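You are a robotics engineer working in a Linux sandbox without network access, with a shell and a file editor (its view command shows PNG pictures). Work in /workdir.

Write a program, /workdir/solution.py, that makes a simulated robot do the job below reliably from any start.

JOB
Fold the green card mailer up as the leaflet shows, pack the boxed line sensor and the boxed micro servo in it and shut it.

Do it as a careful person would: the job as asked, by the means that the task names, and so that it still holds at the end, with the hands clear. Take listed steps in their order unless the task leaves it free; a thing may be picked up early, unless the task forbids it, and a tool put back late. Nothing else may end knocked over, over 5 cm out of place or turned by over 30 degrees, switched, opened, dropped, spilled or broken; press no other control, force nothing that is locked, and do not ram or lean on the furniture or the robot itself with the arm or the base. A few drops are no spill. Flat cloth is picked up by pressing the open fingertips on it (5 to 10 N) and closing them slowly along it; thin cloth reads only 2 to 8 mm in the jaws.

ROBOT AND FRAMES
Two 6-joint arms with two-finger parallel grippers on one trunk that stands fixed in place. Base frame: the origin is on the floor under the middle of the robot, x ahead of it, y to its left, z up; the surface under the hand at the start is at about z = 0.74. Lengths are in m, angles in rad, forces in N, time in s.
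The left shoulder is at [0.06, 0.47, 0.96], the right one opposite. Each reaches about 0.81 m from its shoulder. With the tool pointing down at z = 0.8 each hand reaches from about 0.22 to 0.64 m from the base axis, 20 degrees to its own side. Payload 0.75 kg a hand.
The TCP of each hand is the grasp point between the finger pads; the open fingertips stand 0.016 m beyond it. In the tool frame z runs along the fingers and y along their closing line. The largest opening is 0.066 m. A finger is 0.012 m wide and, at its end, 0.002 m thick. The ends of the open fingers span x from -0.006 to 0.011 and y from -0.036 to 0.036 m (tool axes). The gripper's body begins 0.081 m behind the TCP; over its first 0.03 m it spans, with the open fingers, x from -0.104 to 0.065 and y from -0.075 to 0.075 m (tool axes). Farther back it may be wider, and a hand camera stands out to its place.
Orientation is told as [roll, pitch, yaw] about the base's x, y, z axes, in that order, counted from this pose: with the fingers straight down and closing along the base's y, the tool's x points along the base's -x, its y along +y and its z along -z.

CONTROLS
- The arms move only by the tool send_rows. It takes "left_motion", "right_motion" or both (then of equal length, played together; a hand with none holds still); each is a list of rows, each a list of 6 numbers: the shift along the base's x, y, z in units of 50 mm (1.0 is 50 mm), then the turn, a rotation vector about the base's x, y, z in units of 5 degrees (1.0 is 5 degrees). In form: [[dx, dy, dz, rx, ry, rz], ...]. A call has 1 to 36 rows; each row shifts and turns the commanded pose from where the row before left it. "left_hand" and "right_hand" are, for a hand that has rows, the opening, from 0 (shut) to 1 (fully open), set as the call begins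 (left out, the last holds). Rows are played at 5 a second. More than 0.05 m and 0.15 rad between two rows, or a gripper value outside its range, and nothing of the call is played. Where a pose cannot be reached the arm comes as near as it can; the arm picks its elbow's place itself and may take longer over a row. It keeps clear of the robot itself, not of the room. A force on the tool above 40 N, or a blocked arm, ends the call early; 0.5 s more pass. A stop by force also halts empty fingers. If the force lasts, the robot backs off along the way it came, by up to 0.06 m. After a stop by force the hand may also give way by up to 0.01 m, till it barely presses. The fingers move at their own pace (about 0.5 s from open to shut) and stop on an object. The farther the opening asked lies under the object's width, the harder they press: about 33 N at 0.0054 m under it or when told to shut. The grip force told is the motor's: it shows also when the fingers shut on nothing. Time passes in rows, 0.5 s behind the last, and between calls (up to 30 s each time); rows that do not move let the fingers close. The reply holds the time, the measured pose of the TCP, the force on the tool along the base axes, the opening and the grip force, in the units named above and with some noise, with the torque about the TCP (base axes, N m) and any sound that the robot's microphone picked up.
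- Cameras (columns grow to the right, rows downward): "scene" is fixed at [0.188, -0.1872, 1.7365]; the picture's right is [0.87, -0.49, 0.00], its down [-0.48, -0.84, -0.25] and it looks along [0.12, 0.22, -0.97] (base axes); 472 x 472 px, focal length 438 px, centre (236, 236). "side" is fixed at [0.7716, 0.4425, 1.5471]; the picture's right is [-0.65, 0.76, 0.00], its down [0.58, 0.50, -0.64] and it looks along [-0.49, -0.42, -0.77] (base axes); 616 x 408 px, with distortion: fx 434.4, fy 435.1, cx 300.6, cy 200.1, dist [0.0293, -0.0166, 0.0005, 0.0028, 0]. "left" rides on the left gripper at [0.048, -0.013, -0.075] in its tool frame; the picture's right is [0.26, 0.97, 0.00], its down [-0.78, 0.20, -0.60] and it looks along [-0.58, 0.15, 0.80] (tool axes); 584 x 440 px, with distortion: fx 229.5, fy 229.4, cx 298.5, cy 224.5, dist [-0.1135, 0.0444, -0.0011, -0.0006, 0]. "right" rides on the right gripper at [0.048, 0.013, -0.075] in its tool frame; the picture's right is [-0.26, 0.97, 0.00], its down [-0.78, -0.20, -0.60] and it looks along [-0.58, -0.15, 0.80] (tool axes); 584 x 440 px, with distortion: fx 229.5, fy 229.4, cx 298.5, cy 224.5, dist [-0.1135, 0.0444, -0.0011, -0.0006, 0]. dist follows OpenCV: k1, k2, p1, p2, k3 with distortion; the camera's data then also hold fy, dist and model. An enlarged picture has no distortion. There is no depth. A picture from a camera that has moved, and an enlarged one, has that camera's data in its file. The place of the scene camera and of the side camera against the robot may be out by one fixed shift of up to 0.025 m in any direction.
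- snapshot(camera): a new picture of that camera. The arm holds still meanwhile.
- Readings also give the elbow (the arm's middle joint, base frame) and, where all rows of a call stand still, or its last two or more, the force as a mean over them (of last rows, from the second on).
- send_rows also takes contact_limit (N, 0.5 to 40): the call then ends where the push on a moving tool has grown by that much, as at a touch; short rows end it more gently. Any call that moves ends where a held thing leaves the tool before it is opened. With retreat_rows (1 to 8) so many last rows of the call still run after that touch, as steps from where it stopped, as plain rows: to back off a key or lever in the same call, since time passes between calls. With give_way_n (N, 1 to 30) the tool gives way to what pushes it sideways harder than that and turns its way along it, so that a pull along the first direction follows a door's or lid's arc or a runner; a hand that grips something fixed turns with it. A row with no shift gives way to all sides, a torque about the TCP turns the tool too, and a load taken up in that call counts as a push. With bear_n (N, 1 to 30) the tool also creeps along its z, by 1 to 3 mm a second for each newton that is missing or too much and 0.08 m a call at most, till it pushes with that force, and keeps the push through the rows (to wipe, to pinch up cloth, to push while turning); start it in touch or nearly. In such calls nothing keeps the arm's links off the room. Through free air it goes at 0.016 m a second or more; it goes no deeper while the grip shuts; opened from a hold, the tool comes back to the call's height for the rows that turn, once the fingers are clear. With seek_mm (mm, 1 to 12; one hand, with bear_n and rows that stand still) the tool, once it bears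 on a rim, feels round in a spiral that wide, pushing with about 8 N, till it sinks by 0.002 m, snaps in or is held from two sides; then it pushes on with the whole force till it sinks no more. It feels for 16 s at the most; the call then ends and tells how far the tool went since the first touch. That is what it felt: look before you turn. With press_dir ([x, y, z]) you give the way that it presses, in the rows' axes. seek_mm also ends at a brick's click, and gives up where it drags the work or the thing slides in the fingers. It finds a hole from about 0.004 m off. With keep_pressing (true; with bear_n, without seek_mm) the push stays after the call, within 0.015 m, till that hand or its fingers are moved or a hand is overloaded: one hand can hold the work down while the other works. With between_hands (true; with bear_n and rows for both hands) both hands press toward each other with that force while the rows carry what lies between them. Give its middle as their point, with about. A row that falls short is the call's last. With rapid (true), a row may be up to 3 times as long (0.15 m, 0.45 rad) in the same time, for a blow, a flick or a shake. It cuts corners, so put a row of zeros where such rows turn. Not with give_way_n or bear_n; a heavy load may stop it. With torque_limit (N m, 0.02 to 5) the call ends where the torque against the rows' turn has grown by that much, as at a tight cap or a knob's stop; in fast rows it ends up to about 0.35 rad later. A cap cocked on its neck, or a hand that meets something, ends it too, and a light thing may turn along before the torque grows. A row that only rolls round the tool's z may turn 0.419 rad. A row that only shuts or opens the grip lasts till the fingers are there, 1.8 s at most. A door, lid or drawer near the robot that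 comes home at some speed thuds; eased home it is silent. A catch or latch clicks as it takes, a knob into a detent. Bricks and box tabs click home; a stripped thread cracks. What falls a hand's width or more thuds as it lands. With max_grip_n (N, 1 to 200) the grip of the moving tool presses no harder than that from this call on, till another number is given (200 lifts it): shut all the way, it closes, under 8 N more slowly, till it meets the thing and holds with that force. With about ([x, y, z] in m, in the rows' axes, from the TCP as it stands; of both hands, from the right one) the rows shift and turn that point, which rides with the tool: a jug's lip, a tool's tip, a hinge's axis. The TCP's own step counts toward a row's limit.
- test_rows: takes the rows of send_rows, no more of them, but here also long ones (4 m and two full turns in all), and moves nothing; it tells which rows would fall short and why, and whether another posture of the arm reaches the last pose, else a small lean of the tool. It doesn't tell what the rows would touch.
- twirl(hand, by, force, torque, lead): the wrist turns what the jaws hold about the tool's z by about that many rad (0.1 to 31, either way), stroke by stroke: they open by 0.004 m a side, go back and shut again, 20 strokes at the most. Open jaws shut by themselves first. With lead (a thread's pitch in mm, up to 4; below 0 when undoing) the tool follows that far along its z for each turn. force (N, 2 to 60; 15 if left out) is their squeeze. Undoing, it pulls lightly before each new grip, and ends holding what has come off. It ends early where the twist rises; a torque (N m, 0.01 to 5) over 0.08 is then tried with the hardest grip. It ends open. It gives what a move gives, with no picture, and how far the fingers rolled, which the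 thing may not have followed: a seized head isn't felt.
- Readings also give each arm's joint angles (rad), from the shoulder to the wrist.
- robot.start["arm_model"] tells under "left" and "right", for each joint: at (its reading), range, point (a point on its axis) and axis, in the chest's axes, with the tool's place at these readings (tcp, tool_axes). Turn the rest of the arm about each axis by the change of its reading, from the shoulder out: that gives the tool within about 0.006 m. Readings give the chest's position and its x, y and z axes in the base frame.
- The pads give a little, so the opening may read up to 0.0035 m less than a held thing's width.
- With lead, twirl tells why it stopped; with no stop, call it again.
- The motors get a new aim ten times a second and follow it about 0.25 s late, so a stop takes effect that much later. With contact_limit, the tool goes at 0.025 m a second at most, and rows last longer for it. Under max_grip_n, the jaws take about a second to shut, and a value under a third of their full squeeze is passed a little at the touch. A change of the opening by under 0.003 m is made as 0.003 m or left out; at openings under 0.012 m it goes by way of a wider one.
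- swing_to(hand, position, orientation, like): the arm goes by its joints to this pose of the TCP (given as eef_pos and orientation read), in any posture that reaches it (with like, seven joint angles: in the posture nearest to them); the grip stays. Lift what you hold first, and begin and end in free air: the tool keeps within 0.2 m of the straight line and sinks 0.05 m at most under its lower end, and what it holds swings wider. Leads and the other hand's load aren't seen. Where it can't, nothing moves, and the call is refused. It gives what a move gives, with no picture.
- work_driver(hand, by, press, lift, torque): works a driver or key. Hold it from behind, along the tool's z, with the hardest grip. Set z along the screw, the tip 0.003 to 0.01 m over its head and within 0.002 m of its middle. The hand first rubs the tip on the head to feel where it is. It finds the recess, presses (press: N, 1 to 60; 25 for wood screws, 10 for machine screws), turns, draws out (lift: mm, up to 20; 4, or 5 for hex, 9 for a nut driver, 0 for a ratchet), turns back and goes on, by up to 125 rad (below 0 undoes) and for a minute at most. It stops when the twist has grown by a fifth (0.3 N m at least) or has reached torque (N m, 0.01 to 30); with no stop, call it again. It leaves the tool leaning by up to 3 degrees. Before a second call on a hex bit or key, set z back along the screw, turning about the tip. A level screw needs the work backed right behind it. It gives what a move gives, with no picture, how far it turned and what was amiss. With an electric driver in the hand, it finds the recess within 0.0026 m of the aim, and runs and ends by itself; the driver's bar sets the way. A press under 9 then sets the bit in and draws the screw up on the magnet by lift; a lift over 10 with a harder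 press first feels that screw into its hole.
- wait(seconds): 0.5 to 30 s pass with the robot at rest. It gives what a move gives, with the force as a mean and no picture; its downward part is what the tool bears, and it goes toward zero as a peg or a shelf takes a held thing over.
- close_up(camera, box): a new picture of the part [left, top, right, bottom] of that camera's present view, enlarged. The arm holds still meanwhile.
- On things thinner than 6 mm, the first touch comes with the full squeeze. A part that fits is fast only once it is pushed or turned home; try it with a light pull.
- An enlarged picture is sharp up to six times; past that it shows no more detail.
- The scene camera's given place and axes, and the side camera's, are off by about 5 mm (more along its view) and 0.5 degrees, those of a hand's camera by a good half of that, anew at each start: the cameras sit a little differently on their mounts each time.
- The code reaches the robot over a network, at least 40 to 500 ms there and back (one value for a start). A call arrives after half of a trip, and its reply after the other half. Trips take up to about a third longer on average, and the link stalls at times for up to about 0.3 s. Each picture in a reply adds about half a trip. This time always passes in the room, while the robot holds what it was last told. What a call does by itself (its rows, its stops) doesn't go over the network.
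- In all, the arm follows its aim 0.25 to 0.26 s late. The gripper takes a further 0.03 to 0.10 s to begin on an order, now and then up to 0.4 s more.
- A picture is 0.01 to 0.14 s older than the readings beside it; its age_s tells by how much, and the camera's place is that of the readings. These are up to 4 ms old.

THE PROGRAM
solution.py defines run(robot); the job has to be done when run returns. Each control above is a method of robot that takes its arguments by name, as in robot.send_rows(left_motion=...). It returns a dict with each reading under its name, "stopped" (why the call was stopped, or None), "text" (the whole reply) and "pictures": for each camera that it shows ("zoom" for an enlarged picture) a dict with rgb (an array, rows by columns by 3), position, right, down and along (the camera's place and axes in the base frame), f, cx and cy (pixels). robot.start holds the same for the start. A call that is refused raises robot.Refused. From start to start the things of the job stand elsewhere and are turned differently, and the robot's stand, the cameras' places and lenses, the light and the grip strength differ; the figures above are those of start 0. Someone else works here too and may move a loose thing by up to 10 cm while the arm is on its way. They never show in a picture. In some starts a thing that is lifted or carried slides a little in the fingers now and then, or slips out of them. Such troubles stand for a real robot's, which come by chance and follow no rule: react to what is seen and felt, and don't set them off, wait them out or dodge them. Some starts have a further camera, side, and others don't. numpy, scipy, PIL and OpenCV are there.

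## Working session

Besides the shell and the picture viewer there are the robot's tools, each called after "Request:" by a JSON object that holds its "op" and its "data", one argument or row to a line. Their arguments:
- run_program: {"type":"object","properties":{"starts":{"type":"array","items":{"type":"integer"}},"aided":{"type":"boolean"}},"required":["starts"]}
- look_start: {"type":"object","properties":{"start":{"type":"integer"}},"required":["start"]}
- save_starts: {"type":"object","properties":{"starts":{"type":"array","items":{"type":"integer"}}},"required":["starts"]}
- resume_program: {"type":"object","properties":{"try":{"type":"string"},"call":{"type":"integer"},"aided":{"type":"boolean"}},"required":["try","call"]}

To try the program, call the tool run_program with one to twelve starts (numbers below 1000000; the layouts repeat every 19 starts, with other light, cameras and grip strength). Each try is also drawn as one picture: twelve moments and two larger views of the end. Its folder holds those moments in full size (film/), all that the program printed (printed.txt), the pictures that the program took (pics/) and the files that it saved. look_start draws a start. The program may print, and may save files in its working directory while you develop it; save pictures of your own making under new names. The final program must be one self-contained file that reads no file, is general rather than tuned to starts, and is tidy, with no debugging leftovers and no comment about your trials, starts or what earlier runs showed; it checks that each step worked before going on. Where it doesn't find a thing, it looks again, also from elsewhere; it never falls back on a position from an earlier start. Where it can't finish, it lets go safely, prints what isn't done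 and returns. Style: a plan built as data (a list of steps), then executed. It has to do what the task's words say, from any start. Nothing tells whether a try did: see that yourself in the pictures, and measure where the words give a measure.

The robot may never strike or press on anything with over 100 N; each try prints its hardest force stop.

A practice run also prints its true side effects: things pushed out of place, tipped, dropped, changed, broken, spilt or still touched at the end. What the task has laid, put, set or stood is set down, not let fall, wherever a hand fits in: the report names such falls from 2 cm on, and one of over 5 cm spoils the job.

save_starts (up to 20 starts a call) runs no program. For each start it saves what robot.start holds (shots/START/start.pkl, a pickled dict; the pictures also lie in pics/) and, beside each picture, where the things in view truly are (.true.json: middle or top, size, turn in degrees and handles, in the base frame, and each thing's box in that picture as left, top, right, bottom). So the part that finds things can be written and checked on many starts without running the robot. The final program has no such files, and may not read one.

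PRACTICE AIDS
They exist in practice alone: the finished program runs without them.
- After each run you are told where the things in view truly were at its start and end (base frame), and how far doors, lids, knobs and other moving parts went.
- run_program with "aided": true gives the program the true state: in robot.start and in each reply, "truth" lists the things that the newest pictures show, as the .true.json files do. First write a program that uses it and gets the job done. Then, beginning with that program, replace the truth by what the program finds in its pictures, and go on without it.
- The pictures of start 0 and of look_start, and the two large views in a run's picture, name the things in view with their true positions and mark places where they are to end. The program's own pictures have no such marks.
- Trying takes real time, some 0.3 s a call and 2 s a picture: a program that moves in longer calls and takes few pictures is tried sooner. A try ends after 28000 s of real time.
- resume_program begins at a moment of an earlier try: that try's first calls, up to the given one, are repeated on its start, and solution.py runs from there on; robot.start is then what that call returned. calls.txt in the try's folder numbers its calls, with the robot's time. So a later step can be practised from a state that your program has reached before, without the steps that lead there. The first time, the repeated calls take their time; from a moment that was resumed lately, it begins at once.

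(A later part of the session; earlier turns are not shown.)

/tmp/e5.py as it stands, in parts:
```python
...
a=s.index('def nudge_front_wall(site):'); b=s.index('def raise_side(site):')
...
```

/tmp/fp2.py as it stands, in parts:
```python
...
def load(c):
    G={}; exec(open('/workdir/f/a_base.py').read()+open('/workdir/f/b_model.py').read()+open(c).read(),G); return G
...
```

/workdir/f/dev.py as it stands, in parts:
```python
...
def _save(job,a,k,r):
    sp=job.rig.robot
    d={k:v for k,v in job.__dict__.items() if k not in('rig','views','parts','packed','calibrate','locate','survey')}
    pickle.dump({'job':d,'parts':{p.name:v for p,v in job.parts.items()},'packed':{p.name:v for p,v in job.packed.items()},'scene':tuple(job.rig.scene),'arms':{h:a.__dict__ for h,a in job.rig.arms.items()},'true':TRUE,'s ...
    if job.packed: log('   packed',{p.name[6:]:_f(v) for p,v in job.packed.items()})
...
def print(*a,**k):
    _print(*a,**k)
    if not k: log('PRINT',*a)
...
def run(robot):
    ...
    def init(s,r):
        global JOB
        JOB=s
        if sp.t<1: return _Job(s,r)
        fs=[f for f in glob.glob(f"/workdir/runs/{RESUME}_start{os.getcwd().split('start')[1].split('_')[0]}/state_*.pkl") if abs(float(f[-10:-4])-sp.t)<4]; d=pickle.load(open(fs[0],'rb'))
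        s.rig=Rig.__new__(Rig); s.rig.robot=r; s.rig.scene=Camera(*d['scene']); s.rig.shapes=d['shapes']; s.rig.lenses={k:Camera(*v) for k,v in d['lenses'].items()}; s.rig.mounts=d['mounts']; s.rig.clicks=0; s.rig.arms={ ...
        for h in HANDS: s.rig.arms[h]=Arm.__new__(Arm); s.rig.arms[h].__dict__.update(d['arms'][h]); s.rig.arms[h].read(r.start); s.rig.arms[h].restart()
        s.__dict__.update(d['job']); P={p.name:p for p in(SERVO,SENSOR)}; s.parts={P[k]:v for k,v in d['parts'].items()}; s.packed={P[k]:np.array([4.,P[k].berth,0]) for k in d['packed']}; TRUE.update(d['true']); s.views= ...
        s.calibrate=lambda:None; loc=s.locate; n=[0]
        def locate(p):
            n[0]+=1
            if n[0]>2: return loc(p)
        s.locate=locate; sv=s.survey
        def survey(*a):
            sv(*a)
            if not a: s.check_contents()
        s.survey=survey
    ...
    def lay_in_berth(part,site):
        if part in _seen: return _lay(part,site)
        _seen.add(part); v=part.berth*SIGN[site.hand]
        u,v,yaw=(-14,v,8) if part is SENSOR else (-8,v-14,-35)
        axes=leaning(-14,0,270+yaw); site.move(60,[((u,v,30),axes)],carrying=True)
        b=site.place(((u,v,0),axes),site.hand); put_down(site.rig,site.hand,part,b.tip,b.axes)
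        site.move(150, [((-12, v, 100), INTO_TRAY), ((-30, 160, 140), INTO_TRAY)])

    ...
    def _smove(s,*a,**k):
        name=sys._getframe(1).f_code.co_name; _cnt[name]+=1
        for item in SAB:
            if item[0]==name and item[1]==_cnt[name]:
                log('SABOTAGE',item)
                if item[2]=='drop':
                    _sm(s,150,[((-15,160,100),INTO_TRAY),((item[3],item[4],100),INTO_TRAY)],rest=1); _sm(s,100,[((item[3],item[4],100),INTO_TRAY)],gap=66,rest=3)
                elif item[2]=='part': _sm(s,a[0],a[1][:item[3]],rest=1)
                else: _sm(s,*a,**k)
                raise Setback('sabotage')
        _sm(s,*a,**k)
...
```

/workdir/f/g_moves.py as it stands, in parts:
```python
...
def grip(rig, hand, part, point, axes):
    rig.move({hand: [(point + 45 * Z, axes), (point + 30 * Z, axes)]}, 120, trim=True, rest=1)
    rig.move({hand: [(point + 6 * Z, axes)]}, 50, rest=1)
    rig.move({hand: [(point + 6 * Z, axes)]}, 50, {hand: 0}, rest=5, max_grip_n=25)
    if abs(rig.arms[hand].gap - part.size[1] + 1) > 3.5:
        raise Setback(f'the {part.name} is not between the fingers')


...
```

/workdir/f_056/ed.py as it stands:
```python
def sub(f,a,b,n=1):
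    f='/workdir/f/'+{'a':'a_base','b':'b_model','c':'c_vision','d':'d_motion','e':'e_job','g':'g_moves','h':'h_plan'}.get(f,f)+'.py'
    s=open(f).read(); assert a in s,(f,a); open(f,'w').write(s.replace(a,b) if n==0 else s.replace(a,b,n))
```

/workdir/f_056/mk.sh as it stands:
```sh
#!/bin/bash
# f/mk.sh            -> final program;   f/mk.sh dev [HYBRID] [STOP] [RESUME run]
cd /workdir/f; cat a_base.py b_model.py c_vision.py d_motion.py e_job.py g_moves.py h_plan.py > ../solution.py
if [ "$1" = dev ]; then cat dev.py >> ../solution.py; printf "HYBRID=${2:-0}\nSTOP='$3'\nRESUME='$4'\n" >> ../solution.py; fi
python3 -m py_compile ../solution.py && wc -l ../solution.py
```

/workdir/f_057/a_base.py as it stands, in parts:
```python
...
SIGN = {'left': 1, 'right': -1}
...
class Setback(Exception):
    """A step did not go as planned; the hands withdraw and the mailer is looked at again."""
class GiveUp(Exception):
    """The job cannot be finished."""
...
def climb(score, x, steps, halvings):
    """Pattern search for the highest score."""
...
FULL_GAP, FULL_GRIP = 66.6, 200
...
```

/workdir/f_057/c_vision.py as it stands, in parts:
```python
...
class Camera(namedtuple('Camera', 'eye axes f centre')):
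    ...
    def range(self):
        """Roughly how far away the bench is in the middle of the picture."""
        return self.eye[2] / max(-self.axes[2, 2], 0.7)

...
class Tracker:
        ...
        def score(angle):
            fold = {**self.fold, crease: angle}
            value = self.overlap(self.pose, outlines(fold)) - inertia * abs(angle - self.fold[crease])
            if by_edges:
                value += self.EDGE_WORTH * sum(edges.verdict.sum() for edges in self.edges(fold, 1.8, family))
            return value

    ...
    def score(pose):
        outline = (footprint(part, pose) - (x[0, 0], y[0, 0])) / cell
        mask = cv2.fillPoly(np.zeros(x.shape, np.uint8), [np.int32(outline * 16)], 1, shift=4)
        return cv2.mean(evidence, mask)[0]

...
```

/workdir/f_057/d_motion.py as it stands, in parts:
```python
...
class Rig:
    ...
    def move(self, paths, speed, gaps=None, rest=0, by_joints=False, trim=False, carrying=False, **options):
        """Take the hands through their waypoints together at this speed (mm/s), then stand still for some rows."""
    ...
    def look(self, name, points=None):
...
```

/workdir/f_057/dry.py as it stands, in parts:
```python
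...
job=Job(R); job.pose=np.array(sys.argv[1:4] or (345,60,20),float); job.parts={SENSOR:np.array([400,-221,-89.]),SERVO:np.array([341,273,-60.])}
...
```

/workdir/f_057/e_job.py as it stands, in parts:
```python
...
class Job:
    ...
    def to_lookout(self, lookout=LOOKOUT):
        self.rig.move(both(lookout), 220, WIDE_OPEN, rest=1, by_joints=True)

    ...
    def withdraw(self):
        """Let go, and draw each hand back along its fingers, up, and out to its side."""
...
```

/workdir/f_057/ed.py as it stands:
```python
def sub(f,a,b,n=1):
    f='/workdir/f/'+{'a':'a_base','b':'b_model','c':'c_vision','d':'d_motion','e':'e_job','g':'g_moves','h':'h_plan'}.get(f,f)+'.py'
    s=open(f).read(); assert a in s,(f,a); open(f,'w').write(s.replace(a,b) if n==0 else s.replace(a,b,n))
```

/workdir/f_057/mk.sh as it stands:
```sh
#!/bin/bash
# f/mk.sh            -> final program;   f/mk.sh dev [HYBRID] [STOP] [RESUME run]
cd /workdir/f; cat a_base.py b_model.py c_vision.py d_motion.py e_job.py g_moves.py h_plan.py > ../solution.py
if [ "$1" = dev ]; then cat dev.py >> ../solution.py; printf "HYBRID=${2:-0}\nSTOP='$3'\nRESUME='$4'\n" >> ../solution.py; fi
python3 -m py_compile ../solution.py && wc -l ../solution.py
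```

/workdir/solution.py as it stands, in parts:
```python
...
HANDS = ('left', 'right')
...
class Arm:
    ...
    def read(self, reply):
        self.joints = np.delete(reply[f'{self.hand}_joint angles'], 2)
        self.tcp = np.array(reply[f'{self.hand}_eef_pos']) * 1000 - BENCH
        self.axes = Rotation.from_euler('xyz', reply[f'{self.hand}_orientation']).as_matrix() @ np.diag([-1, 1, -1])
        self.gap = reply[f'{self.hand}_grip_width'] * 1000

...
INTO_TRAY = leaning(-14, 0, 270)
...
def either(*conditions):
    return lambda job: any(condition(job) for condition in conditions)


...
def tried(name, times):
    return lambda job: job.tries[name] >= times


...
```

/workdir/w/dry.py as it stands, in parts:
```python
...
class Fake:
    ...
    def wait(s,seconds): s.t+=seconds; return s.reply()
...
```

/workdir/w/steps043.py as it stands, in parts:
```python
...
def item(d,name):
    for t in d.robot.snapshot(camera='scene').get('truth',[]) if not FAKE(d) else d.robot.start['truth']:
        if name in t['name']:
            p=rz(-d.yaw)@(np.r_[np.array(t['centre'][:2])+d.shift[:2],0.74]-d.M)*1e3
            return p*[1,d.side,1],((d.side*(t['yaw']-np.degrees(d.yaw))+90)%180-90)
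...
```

View /tmp/m.png

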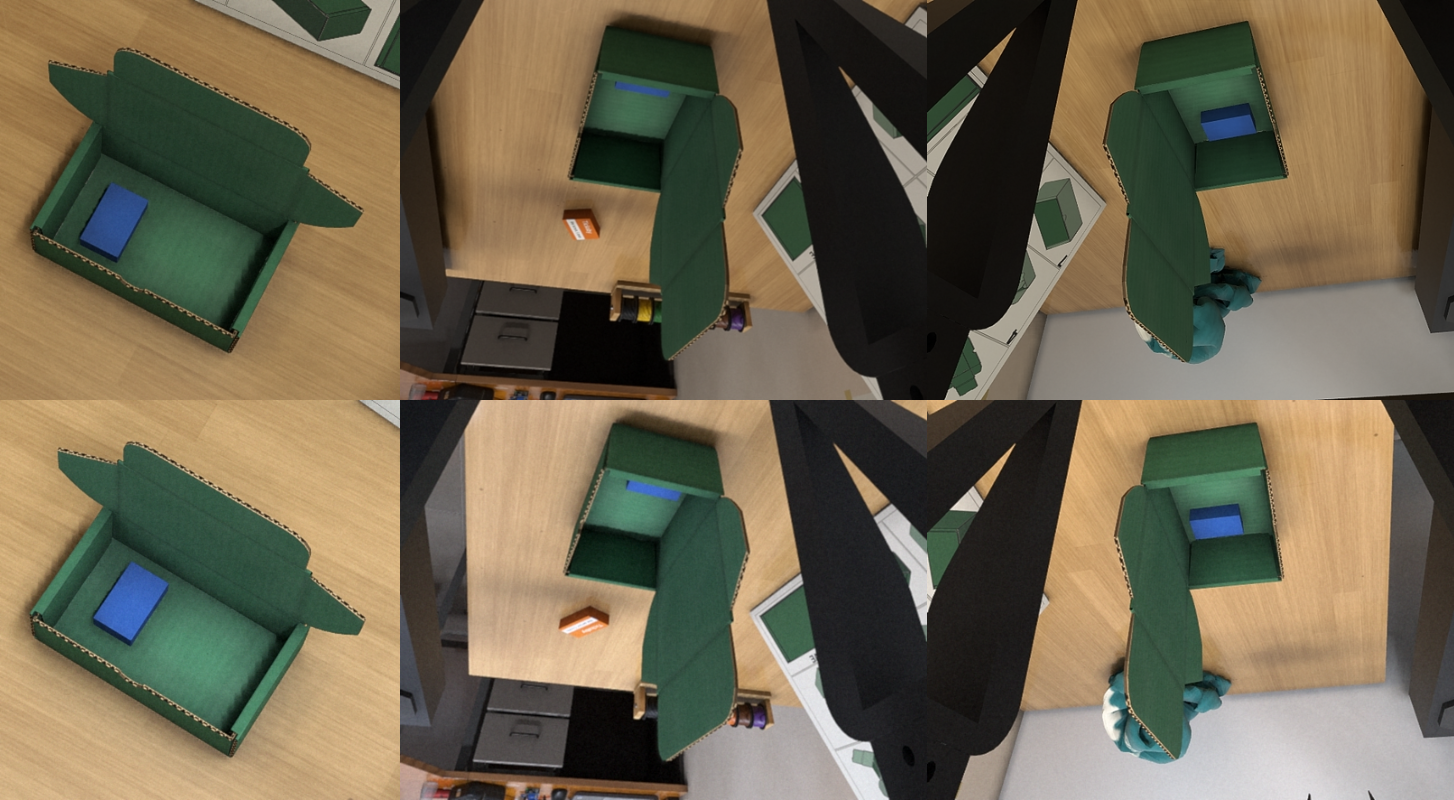

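```bash
cd /workdir/f; cat > /tmp/e2.py <<'E'
from ed import sub
sub('c','''def find_part(view, part, centre, span, cell=1.5):
    """The (x, y, yaw) of a boxed part that lies within span of the centre, or None."""''',
'''def find_part(view, part, centre, span, tumbled, cell=1.5):
    """The (x, y, yaw) of a boxed part that lies within span of the centre, or None. It is known by its colour and,
    unless it may have tumbled, by its label."""''')
sub('c','''    density = cv2.blur(coloured, (int(width / cell),) * 2) * near_label
    density[np.maximum(abs(x - centre[0]), abs(y - centre[1])) > span] = 0
    if density.max() < 0.08:
        return None
''','''    density = cv2.blur(coloured, (int(width / cell),) * 2) * (np.maximum(abs(x - centre[0]), abs(y - centre[1])) <= span)
''')
sub('c','''    seed = density.argmax()
    pose = max((climb(score, (x.flat[seed], y.flat[seed], yaw), (8, 8, 12), 3) for yaw in (0, 45, 90, 135)), key=score)
    return pose if score(pose) > 0.1 else None
''','''    for candidates, enough in [(density * near_label, 0.1)] + [(density, 0.25)] * tumbled:
        if candidates.max() >= 0.08:
            seed = x.flat[candidates.argmax()], y.flat[candidates.argmax()]
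            pose = max((climb(score, (*seed, yaw), (8, 8, 12), 3) for yaw in (0, 45, 90, 135)), key=score)
            if score(pose) > enough:
                return pose
    return None
''')
sub('e','''        self.packed = {}
        self.clicks = Counter()''','''        self.packed = {}
        self.load, self.tumbled = None, set()
        self.clicks = Counter()''')
sub('e','''                    pose = find_part(self.rig.look(camera), part, (430, 260 * SIGN[hand]), 260, cell=2.5)
''','''                    view = self.rig.look(camera)
                    pose = find_part(view, part, (430, 260 * SIGN[hand]), 260, part in self.tumbled, cell=2.5)
''')
sub('e',"find_part(view, part, self.pose, 75)","find_part(view, part, self.pose, 75, part in self.tumbled)")
sub('e',"Sight = namedtuple('Sight', 'hand joints nominal camera pivot weight')\n","Sight = namedtuple('Sight', 'hand joints nominal camera pivot weight')\nLoad = namedtuple('Load', 'part hand gap origin axes')\n")
sub('g',"find_part(rig.look(hand), part, pose, 110)","find_part(rig.look(hand), part, pose, 110, part in job.tumbled)")
sub('g',"    grip(rig, hand, part, np.r_[pose[:2], 0], axes)","    grip(job, hand, part, np.r_[pose[:2], 0], axes)")
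sub('g','''def grip(rig, hand, part, point, axes):
    rig.move({hand: [(point + 45 * Z, axes), (point + 30 * Z, axes)]}, 120, trim=True, rest=1)
''','''def grip(job, hand, part, point, axes):
    rig, widths = job.rig, np.array(part.size[1:] if part in job.tumbled else part.size[1])
    rig.move({hand: [(point + 60 * Z, axes), (point + 30 * Z, axes)]}, 120, trim=True, rest=1)
''')
sub('g','''    if abs(rig.arms[hand].gap - part.size[1] + 1) > 3.5:
        raise Setback(f'the {part.name} is not between the fingers')


def put_down(rig, hand, part, point, axes):
    rig.move({hand: [(point + 8 * Z, axes, -Z)]}, 60, rest=2, carrying=True)
    rig.move({hand: [(point + 9 * Z, axes)]}, 60, {hand: part.size[1] + 10}, rest=2, max_grip_n=FULL_GRIP)
    rig.move({hand: [(point + 45 * Z, axes)]}, 120)
''','''    if np.abs(rig.arms[hand].gap - widths + 1).min() > 3.5:
        raise Setback(f'the {part.name} is not between the fingers')
    job.load = Load(part, hand, rig.arms[hand].gap, point, axes)


def put_down(job, point, axes):
    rig, hand, gap = job.rig, job.load.hand, job.load.gap
    rig.move({hand: [(point + 8 * Z, axes, -Z)]}, 60, rest=2, carrying=True)
    job.load = None
    rig.move({hand: [(point + 9 * Z, axes)]}, 60, {hand: gap + 11}, rest=2, max_grip_n=FULL_GRIP)
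    rig.move({hand: [(point + 45 * Z, axes)]}, 120)


def put_back(job):
    """After a setback on the way: return a part that is still held to where it was taken from."""
    part, hand, gap, origin, axes = job.load
    job.tumbled.add(part)
    job.rig.wait(1)
    if job.rig.arms[hand].gap > gap - 4:
        tip, held = job.rig.arms[hand].pose()
        way = [(np.r_[tip[:2], 100], held), (origin + 100 * Z, axes), (origin + 30 * Z, axes)]
        job.rig.move({hand: way}, 80, carrying=True)
        put_down(job, origin - 2 * Z, axes)
    job.load = None


def let_go(job):
    """Get both hands empty and clear, whatever they were doing."""
    for _ in range(3):
        with suppress(Setback):
            if job.load:
                put_back(job)
            return job.withdraw()
    raise GiveUp('the hands cannot be drawn back')
''')
sub('g',"    put_down(site.rig, hand, part, place - 3 * Z, axes)","    put_down(site.job, place - 3 * Z, axes)")
sub('g',"    put_down(site.rig, site.hand, part, berth.tip, berth.axes)","    put_down(site.job, berth.tip, berth.axes)")
sub('g',"    grip(site.rig, site.hand, part, spot.tip, spot.axes)","    grip(site.job, site.hand, part, spot.tip, spot.axes)")
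sub('h',"""{reason}')
            job.withdraw()""","""{reason}')
            let_go(job)""")
sub('h',"""            job.withdraw()
            job.to_lookout()
        except (Setback, robot.Refused):""","""            let_go(job)
            job.to_lookout()
        except (GiveUp, Setback, robot.Refused):""")
E
PYTHONPATH=. python3 /tmp/e2.py; head -32 a_base.py; grep -n "find_part" *.py /tmp/*.py | cut -c1-150; cat dry.py | head -70
```

```text
"""Fold the card mailer, pack the two boxed parts in it and shut it.

PLAN, at the end of this file, lists the steps. Before each step the cameras measure where the mailer lies and how
far each of its creases is bent; the first step whose result is not there yet is then carried out.

Lengths are in mm, forces in N, joint angles in rad and all other angles in degrees. The work frame is the robot's
base frame with z counted from the bench top. The mailer's frame has its origin under the middle of the base panel,
u pointing from the front wall to the lid and v to the left.
"""
import re
from collections import Counter, namedtuple
from functools import partial

import cv2
import numpy as np
from scipy.spatial.transform import Rotation

BENCH = np.array([0, 0, 740.0])
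U, V, Z = np.eye(3)
HANDS = ('left', 'right')
SIGN = {'left': 1, 'right': -1}
OTHER = {'left': 'right', 'right': 'left'}


class Setback(Exception):
    """A step did not go as planned; the hands withdraw and the mailer is looked at again."""


class GiveUp(Exception):
    """The job cannot be finished."""


c_vision.py:267:def find_part(view, part, centre, span, tumbled, cell=1.5):
dry.py:30:def find_part(view,part,c,span,**k): return job.parts[part]
e_job.py:167:                    pose = find_part(view, part, (430, 260 * SIGN[hand]), 260, part in self.tumbled, cell=2.5)
e_job.py:181:                pose = find_part(view, part, self.pose, 75, part in self.tumbled)
g_moves.py:311:        guess, pose = pose, find_part(rig.look(hand), part, pose, 110, part in job.tumbled)
/tmp/c_old.py:236:def find_part(view, part, centre, span, cell=1.5):
/tmp/cc.py:17:        r=G['find_part'](v,G['SERVO'],d['pose'],75); D=G['DBG']; print(s,r,D['density'].max().round(2))
/tmp/e2.py:2:sub('c','''def find_part(view, part, centre, span, cell=1.5):
/tmp/e2.py:4:'''def find_part(view, part, centre, span, tumbled, cell=1.5):
/tmp/e2.py:28:sub('e','''                    pose = find_part(self.rig.look(camera), part, (430, 260 * SIGN[hand]), 260, cell=2.5)
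/tmp/e2.py:30:                    pose = find_part(view, part, (430, 260 * SIGN[hand]), 260, part in self.tumbled, cell=2.5)
/tmp/e2.py:32:sub('e',"find_part(view, part, self.pose, 75)","find_part(view, part, self.pose, 75, part in self.tumbled)")
/tmp/e2.py:34:sub('g',"find_part(rig.look(hand), part, pose, 110)","find_part(rig.look(hand), part, pose, 110, part in job.tumbled)")
/tmp/fp.py:11:        r=G['find_part'](v,G['SENSOR'],(412,-255),110); print(r); d=G['DBG']
/tmp/fp2.py:23:            ro,rn=O['find_part'](vo,O[part],T[0][:2],110),N['find_part'](view(N,p),N[part],T[0][:2],110)
"""Kinematic dry run of the plan: python3 f/dry.py [x y yaw]"""
import sys,pickle,os
for f in('a_base','b_model','c_vision','d_motion','e_job','g_moves','h_plan'): exec(compile(open(f'/workdir/f/{f}.py').read(),f,'exec'))
from scipy.spatial import cKDTree
BOX={'rail':((-20,25),(-65,65),(-111,-81)),'body':((-28,28),(-25,25),(-260,-111)),'d405':((-104,-20),(-22,22),(-130,-81)),'pod':((25,65),(-28,28),(-100,-72))}
def boxpts(x,y,z,n=4): return np.array([(a,b,c) for a in np.linspace(*x,n) for b in np.linspace(*y,n+2) for c in np.linspace(*z,3)])
BODY=np.vstack([boxpts(*b) for b in BOX.values()])
def grip_pts(g): return np.vstack([BODY]+[[(x,s*(g/2+y),15.6-d) for x in(-1.3-min(d*.38,24),8.45+min(d*.38,24)) for y in(d*.115,1.3+min(d*.34,38))] for s in(1,-1) for d in(0,10,25,45,70,97)])
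G=np.array([(a,b,0) for a in np.arange(-114,280,6.) for b in np.arange(-222,222,6.)]); own=panel_at(G); PO=np.r_[own[own>=0],RIM.owner]; PL=np.vstack([G[own>=0],RIM.point])
def card_gap(h,q,g,X):
    t,R=tip_pose(h,q); X=(X-t)@R+TCP_TO_TIP; out={}
    for k,b in BOX.items():
        b=np.array(b); d=np.linalg.norm(np.maximum(0,np.maximum(b[:,0]-X,X-b[:,1])),axis=1); out[h[0]+k+'-'+NAMES[PO[d.argmin()]]]=d.min()
    dd=15.6-X[:,2]; y=np.abs(X[:,1])-g/2; d=np.maximum(np.maximum(np.abs(X[:,0]-3.6)-4.9-np.minimum(.38*dd,24),np.maximum(-dd,dd-100)),np.maximum(.115*dd-y,y-1.3-np.minimum(.34*dd,38)))
    out[h[0]+'finger-'+NAMES[PO[d.argmin()]]]=d.min(); return out
class R:
    class Refused(Exception): pass
    start=pickle.load(open('/workdir/shots/7/start.pkl','rb'))
LOG=[]; T=[0]; GAP=dict(WIDE_OPEN)
def play(s,targets,carrying,options):
    count=max(map(len,targets.values()))
    fr=sys._getframe(1)
    while fr.f_code.co_name in('move','approach','make_up'): fr=fr.f_back
    for h in HANDS: GAP[h]=options.get(h+'_hand',GAP[h]/66.6)*66.6
    LOG.append((f'{fr.f_code.co_name}:{fr.f_lineno}',[{h:(targets[h][i] if h in targets else s.arms[h].target())[:6] for h in HANDS} for i in range(count)],dict(GAP),job.pose.copy())); T[0]+=count*.2+.7
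    for h in targets:
        a=s.arms[h]; a.aim=targets[h][-1]; a.joints=a.aim[:6]; t,a.axes=tip_pose(h,a.joints); a.tcp=t-a.axes@TCP_TO_TIP; a.gap=max(GAP[h],1.7)
        if fr.f_code.co_name=='pick_up' and GAP[h]==0: a.gap=fr.f_locals['part'].size[1]-1
Rig.play=play; Rig.wait=lambda s,t:T.__setitem__(0,T[0]+t); Job.glance=lambda s:None; Job.follow=lambda s,b:None; Rig.look=lambda *a:None
def find_part(view,part,c,span,**k): return job.parts[part]
def report(before,after):
    for k,(tag,qs,g,pose) in enumerate(LOG):
        w={'table':999,'plate':999,'hands':999,'q4':9,'lim':9}; gaps={}; fold=before if k<2 else after if k>=len(LOG)-2 else None
        if fold: X=carried(fold_up(fold),PO,PL)@turn(Z,pose[2]).T+(*pose[:2],0)
        for q in qs:
            P={}
            for h in HANDS:
                t,A=tip_pose(h,q[h]); P[h]=t+(grip_pts(g[h])-TCP_TO_TIP)@A.T
                w['table']=min(w['table'],P[h][:288,2].min()); w['plate']=min(w['plate'],np.maximum(P[h][:,0]-177,P[h][:,2]-93).min()); w['q4']=min(w['q4'],q[h][4])
                w['lim']=min(w['lim'],(q[h]-[-3,-1.815,0.45,-3.05,-1.83,-3.05]).min(),([3,1.27,3.107,3.05,2.2,3.05]-q[h]).min())
                if fold:
                    for a,v in card_gap(h,q[h],g[h],X).items(): gaps[a]=min(gaps.get(a,99),v)
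            w['hands']=min(w['hands'],cKDTree(P['left']).query(P['right'])[0].min())
        bad=[f'{a}={v:.2f}' for a,v in w.items() if v<{'table':9,'plate':26,'hands':20,'q4':.22,'lim':.1}[a]]+[f'{a}={v:.0f}' for a,v in gaps.items() if v<((6 if k<2 else -9) if 'finger' in a else 12)]
        if bad: print('   ',tag,*bad)
    LOG.clear()
def survey(s,expected=None,*_):
    before=dict(s.fold); s.fold={**s.fold,**(expected or {})}
    if 'front ear in' in CUR[0]: s.fold.update(front=80,back=81)
    pass; s.to_lookout(); report(before,s.fold); T[0]+=3
    if CUR[0].startswith('pack'): p=SERVO if 'servo' in CUR[0] else SENSOR; s.packed[p]=np.array([-14.,p.berth,15])
    if CUR[0].startswith('move the'): p=SERVO if 'servo' in CUR[0] else SENSOR; s.packed[p]=np.array([4.,p.berth,0])
    if 'aside' in CUR[0]: p=SERVO if 'servo' in CUR[0] else SENSOR; s.parts[p][1]=375*np.sign(s.parts[p][1])
    for h in HANDS: s.clicks[h]+=2*(h in CUR[0] and 'click' in CUR[0])
    if os.environ.get('ST') and 'raise the' in CUR[0]: s.fold.update(zip([CUR[0].split()[2]+x for x in(' outer',' top',' inner')],map(float,os.environ['ST'].split())))
    if 'front wall up' in CUR[0] and len(sys.argv)>6: s.pose=np.array(sys.argv[4:7],float)
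    CUR[0]=''
Job.survey=survey; Job.check_contents=lambda s:None; CUR=['']; old=Site.__init__
def init(s,*a):
    old(s,*a); st=sys._getframe(1).f_locals.get('step')
    if st: CUR[0]=st.name; print(round(T[0]),st.name) if os.environ.get('V') else None
Site.__init__=init
job=Job(R); job.pose=np.array(sys.argv[1:4] or (345,60,20),float); job.parts={SENSOR:np.array([400,-221,-89.]),SERVO:np.array([341,273,-60.])}
job.to_lookout()
for wp in SIGHTING_POSES+[OTHER_LOOKOUT]+PART_LOOKOUTS+[LOOKOUT]: job.rig.move(both(wp),220,by_joints=True)
job.survey(); execute(job,PLAN); print('sim time',round(T[0]))
```

```bash
cd /workdir/f; sed -i 's/^from functools import partial/from contextlib import suppress\nfrom functools import partial/' a_base.py; sed -i 's/def find_part(view,part,c,span,\*\*k)/def find_part(view,part,*a,**k)/' dry.py; python3 - <<'E'
s=open('dev.py').read()
s=s.replace("put_down(site.rig,site.hand,part,b.tip,b.axes)","put_down(site.job,b.tip,b.axes)")
s=s.replace("        for item in SAB:\n","        if 'nostroke' in SAB and name=='roll_side' and a[0]==20 and len(a[1])==1: return\n        for item in SAB:\n")
s=s.replace("if k not in('rig','views','parts','packed','calibrate','locate','survey')}","if k not in('rig','views','parts','packed','calibrate','locate','survey','load','tumbled')}")
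s=s.replace("s.views=[]\n","s.views=[]; s.load=None; s.tumbled=set()\n")
s=s.replace("gap=66,rest=3)\n","gap=66,rest=3); _sm(s,100,[((item[3],item[4],100),INTO_TRAY)],gap=0,rest=3)\n")
open('dev.py','w').write(s)
E
./mk.sh; awk 'length>120' ../solution.py; cat > /tmp/tb.py <<'E'
import pickle,cv2,numpy as np,glob
G={}; exec(open('/workdir/solution.py').read(),G)
for f in ['057_start70/survey_0723.2.pkl','057_start73/survey_0732.4.pkl']+[x[14:] for x in sorted(glob.glob('/workdir/runs/056_start5[0-5]/survey_06[5-9]*.pkl'))]:
    d=pickle.load(open('/workdir/runs/'+f,'rb')); o=[]
    for c,p in d['views']:
        v=G['View'](G['Camera'](*c),cv2.imdecode(p,1))
        for part in('SERVO','SENSOR'):
            r=G['find_part'](v,G[part],d['pose'],75,True); o.append(None if r is None else np.round(r).tolist())
    print(f,o,np.round(d['true']['parts']['boxed micro servo']))
E
python3 /tmp/tb.py; python3 /tmp/dbg.py 349 2 1 | tail -15
```

```text
1764 ../solution.py
    density = cv2.blur(coloured, (int(width / cell),) * 2) * (np.maximum(abs(x - centre[0]), abs(y - centre[1])) <= span)
         either(lambda job: 84 <= job.fold['front'] <= 89.5, *map(locked, HANDS), tried('straighten the front wall', 3)),
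057_start70/survey_0723.2.pkl [[400.0, 45.0, 0.0], None, None, None, [399.0, 59.0, 2.0], None] [ 397.   50. -179.   11.]
057_start73/survey_0732.4.pkl [[411.0, 37.0, -3.0], None, None, None, [412.0, 46.0, 176.0], None] [409.  39.  -3.  11.]
056_start50/survey_0673.0.pkl [[410.0, 41.0, 0.0], None, [410.0, 23.0, 12.0], None, [409.0, 47.0, 15.0], None] [406.  43. 180.  11.]
056_start51/survey_0651.4.pkl [[403.0, 41.0, 0.0], None, [407.0, 21.0, 168.0], None, [404.0, 39.0, 4.0], None] [402.  45. 179.  11.]
056_start51/survey_0681.1.pkl [[404.0, 41.0, 0.0], [393.0, -29.0, 0.0], [407.0, 9.0, 178.0], [394.0, -47.0, -2.0], [405.0, 47.0, 6.0], [394.0, -2.0, 0.0]] [403.  46. 180.  11.]
056_start54/survey_0661.2.pkl [None, None, None, None, None, None] [396. 341. -74.   8.]
056_start55/survey_0664.6.pkl [None, None, None, None, None, None] [404. 387. -97.   8.]
056_start55/survey_0685.1.pkl [None, None, None, None, None, None] [404. 387. -97.   8.]
Setback while trying to set the boxed line sensor aside: the boxed line sensor is not between the fingers
Setback while trying to set the boxed micro servo aside: the boxed micro servo is not between the fingers
    set_front_wall:153 lrail-lid=7
Setback while trying to pack the boxed micro servo: the boxed micro servo is not between the fingers
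Setback while trying to move the boxed micro servo clear of the flaps: the boxed micro servo is not between the fingers
    grip:323 lfinger-front=5
Setback while trying to pack the boxed line sensor: the boxed line sensor is not between the fingers
Setback while trying to move the boxed line sensor clear of the flaps: the boxed line sensor is not between the fingers
    set_wing:417 lrail-left wing=8
sim time 935
```

```bash
cd /workdir/f; cat > /tmp/e3.py <<'E'
from ed import sub
sub('c','''    density = cv2.blur(coloured, (int(width / cell),) * 2) * (np.maximum(abs(x - centre[0]), abs(y - centre[1])) <= span)
''','''    density = cv2.blur(coloured, (int(width / cell),) * 2)
    density[np.maximum(abs(x - centre[0]), abs(y - centre[1])) > span] = 0
''')
sub('h','''         either(lambda job: 84 <= job.fold['front'] <= 89.5, *map(locked, HANDS), tried('straighten the front wall', 3)),
         None, [{'front': 87}]),''','''         either(lambda job: 84 <= job.fold['front'] <= 89.5, *map(locked, HANDS),
                tried('straighten the front wall', 3)), None, [{'front': 87}]),''')
E
PYTHONPATH=. python3 /tmp/e3.py; sed -i "s/co_name=='pick_up' and GAP/co_name=='grip' and GAP/" dry.py; ./mk.sh; awk 'length>120' ../solution.py; python3 /tmp/dbg.py 349 2 1 | tail; cat > ../SABOTAGE <<'E'
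{"74":["nostroke",["crease_tuck",3,"stop"]],"75":["nostroke",["set_wing",4,"stop"]],"76":["nostroke",["raise_wing",5,"stop"]],
 "77":["nostroke",["pack",2,"drop",-10,78]],"78":[["pack",1,"drop",-15,190],["set_ear",3,"stop"]],"79":[["pack",1,"drop",-10,100],["raise_side",9,"stop"]],
 "80":[["pack",1,"stop"],["set_front_wall",4,"stop"]],"81":[["crease_walls",8,"stop"]],"82":[["crease_walls",6,"stop"],["pack",3,"drop",-15,170]],
 "83":[["set_back_wall",5,"stop"]],"84":[["crease_walls",10,"stop"],["pack",4,"drop",-45,40]],"85":[["roll_side",12,"stop"],["set_back_wall",3,"stop"]]}
E
./mk.sh dev 0 '' ''
```

```text
1765 ../solution.py
    set_front_wall:153 lrail-lid=7
    grip:323 lfinger-front=5
    set_wing:417 lrail-left wing=8
sim time 979
1917 ../solution.py
```

Request:
{"op": "run_program", "data": {
  "starts": [74,75,76,77,78,79,80,81,82,83,84,85],
  "aided": true
}}

```text
start 74: the program ran to its end; ended at 991 s after 488 calls; force stops 0; side effects: none; picture: runs/062_start74/film.png
truly, at the start (base frame, m): green card mailer middle [0.357, 0.042, 0.741], turned -119.0 degrees; boxed line sensor middle [0.459, -0.289, 0.748], turned -67.0 degrees; green card mailer inside top [0.361, 0.04, 0.743], turned -119.0 degrees; boxed micro servo middle [0.404, 0.387, 0.748], turned -97.0 degrees; green card mailer right wall top middle [0.282, -0.095, 0.741], turned to 0.0 degrees (shut 90.0, open 0.0); green card mailer right outer wall middle [0.298, -0.066, 0.741], turned to -0.0 degrees (shut 90.0, open 0.0); green card mailer right inner wall middle [0.267, -0.123, 0.741], turned to 0.0 degrees (shut 90.0, open 0.0); green card mailer front wall middle [0.284, 0.082, 0.741], turned to 0.0 degrees (shut 90.0, open 0.0); green card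 mailer right front ear middle [0.231, -0.018, 0.741], turned to -0.0 degrees (shut 90.0, open 0.0); green card mailer left front ear middle [0.34, 0.181, 0.741], turned to -0.0 degrees (shut 90.0, open 0.0); green card mailer right back ear middle [0.375, -0.097, 0.741], turned to 0.0 degrees (shut 90.0, open 0.0); green card mailer left outer wall middle [0.416, 0.15, 0.741], turned to -0.0 degrees (shut 90.0, open 0.0); green card mailer back wall middle [0.431, 0.002, 0.741], turned to -0.0 degrees (shut 90.0, open 0.0); green card mailer left wall top middle [0.432, 0.179, 0.741], turned to 0.0 degrees (shut 90.0, open 0.0); green card mailer right lid wing middle [0.453, -0.129, 0.741], turned to 0.0 degrees (shut 90.0, open 0.0); green card mailer left inner wall middle [0.448, 0.207, 0.741], turned to 0.0 degrees (shut 90.0, open 0.0)
truly, at the end (base frame, m): green card mailer middle [0.392, -0.001, 0.741], turned -89.0 degrees; boxed line sensor middle [0.395, -0.036, 0.751], turned 0.0 degrees; green card mailer inside top [0.396, -0.001, 0.743], turned -89.0 degrees; boxed micro servo middle [0.392, 0.036, 0.751], turned -178.0 degrees; green card mailer left wall top middle [0.389, 0.089, 0.801], turned to 83.6 degrees (shut 90.0, open 0.0); green card mailer right wall top middle [0.394, -0.092, 0.801], turned to 86.2 degrees (shut 90.0, open 0.0); green card mailer left front ear middle [0.358, 0.088, 0.771], turned to 89.4 degrees (shut 90.0, open 0.0); green card mailer right front ear middle [0.362, -0.092, 0.771], turned to 89.6 degrees (shut 90.0, open 0.0); green card mailer left outer wall middle [0.389, 0.092, 0.771], turned to 89.6 degrees (shut 90.0, open 0.0); green card mailer right outer wall middle [0.394, -0.095, 0.771], turned to 89.5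 degrees (shut 90.0, open 0.0); green card mailer left inner wall middle [0.39, 0.085, 0.772], turned to 95.7 degrees (shut 90.0, open 0.0); green card mailer left lid wing middle [0.391, 0.081, 0.777], turned to 89.0 degrees (shut 90.0, open 0.0); green card mailer right inner wall middle [0.394, -0.088, 0.772], turned to 93.1 degrees (shut 90.0, open 0.0); green card mailer right lid wing middle [0.395, -0.082, 0.777], turned to 93.0 degrees (shut 90.0, open 0.0); green card mailer left back ear middle [0.419, 0.089, 0.769], turned to 89.5 degrees (shut 90.0, open 0.0); green card mailer right back ear middle [0.424, -0.091, 0.769], turned to 89.5 degrees (shut 90.0, open 0.0)
truly, parts that move: green card mailer right wall top turns from 90 (shut) to 0 (open) degrees: 0 at the start, -1 to 98.8 on the way, 86.2 at the end; green card mailer right outer wall turns from 90 (shut) to 0 (open) degrees: -0 at the start, -1.1 to 91.1 on the way, 89.5 at the end; green card mailer right inner wall turns from 90 (shut) to 0 (open) degrees: 0 at the start, 0 to 109.5 on the way, 93.1 at the end; green card mailer front wall turns from 90 (shut) to 0 (open) degrees: 0 at the start, 0 to 155.8 on the way, 86.7 at the end; green card mailer right front ear turns from 90 (shut) to 0 (open) degrees: -0 at the start, -55.3 to 153.9 on the way, 89.6 at the end; green card mailer left front ear turns from 90 (shut) to 0 (open) degrees: -0 at the start, -55.3 to 152.5 on the way, 89.4 at the end; green card mailer right back ear turns from 90 (shut) to 0 (open) degrees: 0 at the start, -61.8 to 153.5 on the way, 89.5 at the end; green card mailer left outer wall turns from 90 (shut) to 0 (open) degrees: -0 at the start, -0 to 90.9 on the way, 89.6 at the end
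Setback while trying to crease the tuck flap: sabotage
The mailer is folded, packed and shut.
t 990.0 {'square the mailer up': 4, 'roll the left side wall over': 2}

start 75: the program ran to its end; ended at 896 s after 430 calls; force stops 0; side effects: none; picture: runs/062_start75/film.png
truly, at the start (base frame, m): green card mailer middle [0.335, -0.023, 0.741], turned -109.0 degrees; boxed line sensor middle [0.439, -0.288, 0.748], turned -99.0 degrees; green card mailer inside top [0.339, -0.024, 0.743], turned -109.0 degrees; boxed micro servo middle [0.456, 0.344, 0.748], turned -112.0 degrees; green card mailer right outer wall middle [0.296, -0.139, 0.741], turned to -0.0 degrees (shut 90.0, open 0.0); green card mailer right back ear middle [0.377, -0.157, 0.741], turned to 0.0 degrees (shut 90.0, open 0.0); green card mailer right wall top middle [0.285, -0.17, 0.741], turned to 0.0 degrees (shut 90.0, open 0.0); green card mailer right inner wall middle [0.275, -0.201, 0.741], turned to 0.0 degrees (shut 90.0, open 0.0); green card mailer back wall middle [0.414, -0.049, 0.741], turned to -0.0 degrees (shut 90.0, open 0.0); green card mailer right front ear middle [0.221, -0.104, 0.741], turned to -0.0 degrees (shut 90.0, open 0.0); green card mailer right lid wing middle [0.459, -0.174, 0.741], turned to 0.0 degrees (shut 90.0, open 0.0); green card mailer front wall middle [0.256, 0.004, 0.741], turned to 0.0 degrees (shut 90.0, open 0.0); green card mailer lid middle [0.492, -0.075, 0.741], turned to -0.0 degrees (shut 90.0, open 0.0); green card mailer left front ear middle [0.293, 0.111, 0.741], turned to -0.0 degrees (shut 90.0, open 0.0); green card mailer left outer wall middle [0.374, 0.094, 0.741], turned to -0.0 degrees (shut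 90.0, open 0.0); green card mailer left wall top middle [0.385, 0.125, 0.741], turned to 0.0 degrees (shut 90.0, open 0.0)
truly, at the end (base frame, m): green card mailer middle [0.389, 0.002, 0.741], turned -90.0 degrees; boxed line sensor middle [0.391, -0.031, 0.751], turned -1.0 degrees; green card mailer inside top [0.393, 0.002, 0.743], turned -90.0 degrees; boxed micro servo middle [0.391, 0.049, 0.751], turned 173.0 degrees; green card mailer right wall top middle [0.388, -0.088, 0.801], turned to 82.0 degrees (shut 90.0, open 0.0); green card mailer left wall top middle [0.389, 0.092, 0.801], turned to 88.2 degrees (shut 90.0, open 0.0); green card mailer right front ear middle [0.356, -0.088, 0.771], turned to 89.5 degrees (shut 90.0, open 0.0); green card mailer left front ear middle [0.357, 0.092, 0.771], turned to 89.7 degrees (shut 90.0, open 0.0); green card mailer right outer wall middle [0.388, -0.091, 0.771], turned to 89.6 degrees (shut 90.0, open 0.0); green card mailer left outer wall middle [0.39, 0.096, 0.771], turned to 89.5 degrees (shut 90.0, open 0.0); green card mailer right inner wall middle [0.388, -0.084, 0.772], turned to 97.3 degrees (shut 90.0, open 0.0); green card mailer right lid wing middle [0.389, -0.079, 0.777], turned to 92.8 degrees (shut 90.0, open 0.0); green card mailer left inner wall middle [0.389, 0.089, 0.772], turned to 91.1 degrees (shut 90.0, open 0.0); green card mailer left lid wing middle [0.39, 0.083, 0.777], turned to 92.9 degrees (shut 90.0, open 0.0); green card mailer right back ear middle [0.418, -0.088, 0.769], turned to 89.5 degrees (shut 90.0, open 0.0); green card mailer left back ear middle [0.419, 0.092, 0.769], turned to 89.5 degrees (shut 90.0, open 0.0)
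truly, parts that move: green card mailer right outer wall turns from 90 (shut) to 0 (open) degrees: -0 at the start, -1.2 to 90.5 on the way, 89.6 at the end; green card mailer right back ear turns from 90 (shut) to 0 (open) degrees: 0 at the start, -64 to 153 on the way, 89.5 at the end; green card mailer right wall top turns from 90 (shut) to 0 (open) degrees: 0 at the start, -1 to 98.8 on the way, 82 at the end; green card mailer right inner wall turns from 90 (shut) to 0 (open) degrees: 0 at the start, 0 to 109.5 on the way, 97.3 at the end; green card mailer back wall turns from 90 (shut) to 0 (open) degrees: -0 at the start, -0 to 157.9 on the way, 91.3 at the end; green card mailer right front ear turns from 90 (shut) to 0 (open) degrees: -0 at the start, -58.3 to 153.1 on the way, 89.5 at the end; green card mailer right lid wing turns from 90 (shut) to 0 (open) degrees: 0 at the start, 0 to 159.2 on the way, 92.8 at the end; green card mailer front wall turns from 90 (shut) to 0 (open) degrees: 0 at the start, 0 to 156.8 on the way, 86.4 at the end
Setback while trying to turn the left wing in: sabotage
The mailer is folded, packed and shut.
t 895.1 {'square the mailer up': 3, 'turn the left wing in': 2}

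start 76: the program ran to its end; ended at 951 s after 407 calls; force stops 0; side effects: none; picture: runs/062_start76/film.png
truly, at the start (base frame, m): green card mailer middle [0.332, -0.052, 0.741], turned -90.0 degrees; boxed line sensor middle [0.369, -0.335, 0.748], turned -106.0 degrees; green card mailer inside top [0.336, -0.052, 0.743], turned -90.0 degrees; boxed micro servo middle [0.408, 0.313, 0.748], turned -118.0 degrees; green card mailer left wall top middle [0.332, 0.104, 0.741], turned to 0.0 degrees (shut 90.0, open 0.0); green card mailer left inner wall middle [0.332, 0.136, 0.741], turned to 0.0 degrees (shut 90.0, open 0.0); green card mailer left outer wall middle [0.332, 0.071, 0.741], turned to -0.0 degrees (shut 90.0, open 0.0); green card mailer left front ear middle [0.25, 0.062, 0.741], turned to -0.0 degrees (shut 90.0, open 0.0); green card mailer left back ear middle [0.414, 0.062, 0.741], turned to 0.0 degrees (shut 90.0, open 0.0); green card mailer right outer wall middle [0.333, -0.175, 0.741], turned to -0.0 degrees (shut 90.0, open 0.0); green card mailer right wall top middle [0.333, -0.208, 0.741], turned to 0.0 degrees (shut 90.0, open 0.0); green card mailer right front ear middle [0.25, -0.166, 0.741], turned to -0.0 degrees (shut 90.0, open 0.0); green card mailer right inner wall middle [0.333, -0.24, 0.741], turned to 0.0 degrees (shut 90.0, open 0.0); green card mailer right back ear middle [0.415, -0.165, 0.741], turned to 0.0 degrees (shut 90.0, open 0.0); green card mailer left lid wing middle [0.498, 0.052, 0.741], turned to 0.0 degrees (shut 90.0, open 0.0); green card mailer front wall middle [0.249, -0.052, 0.741], turned to 0.0 degrees (shut 90.0, open 0.0)
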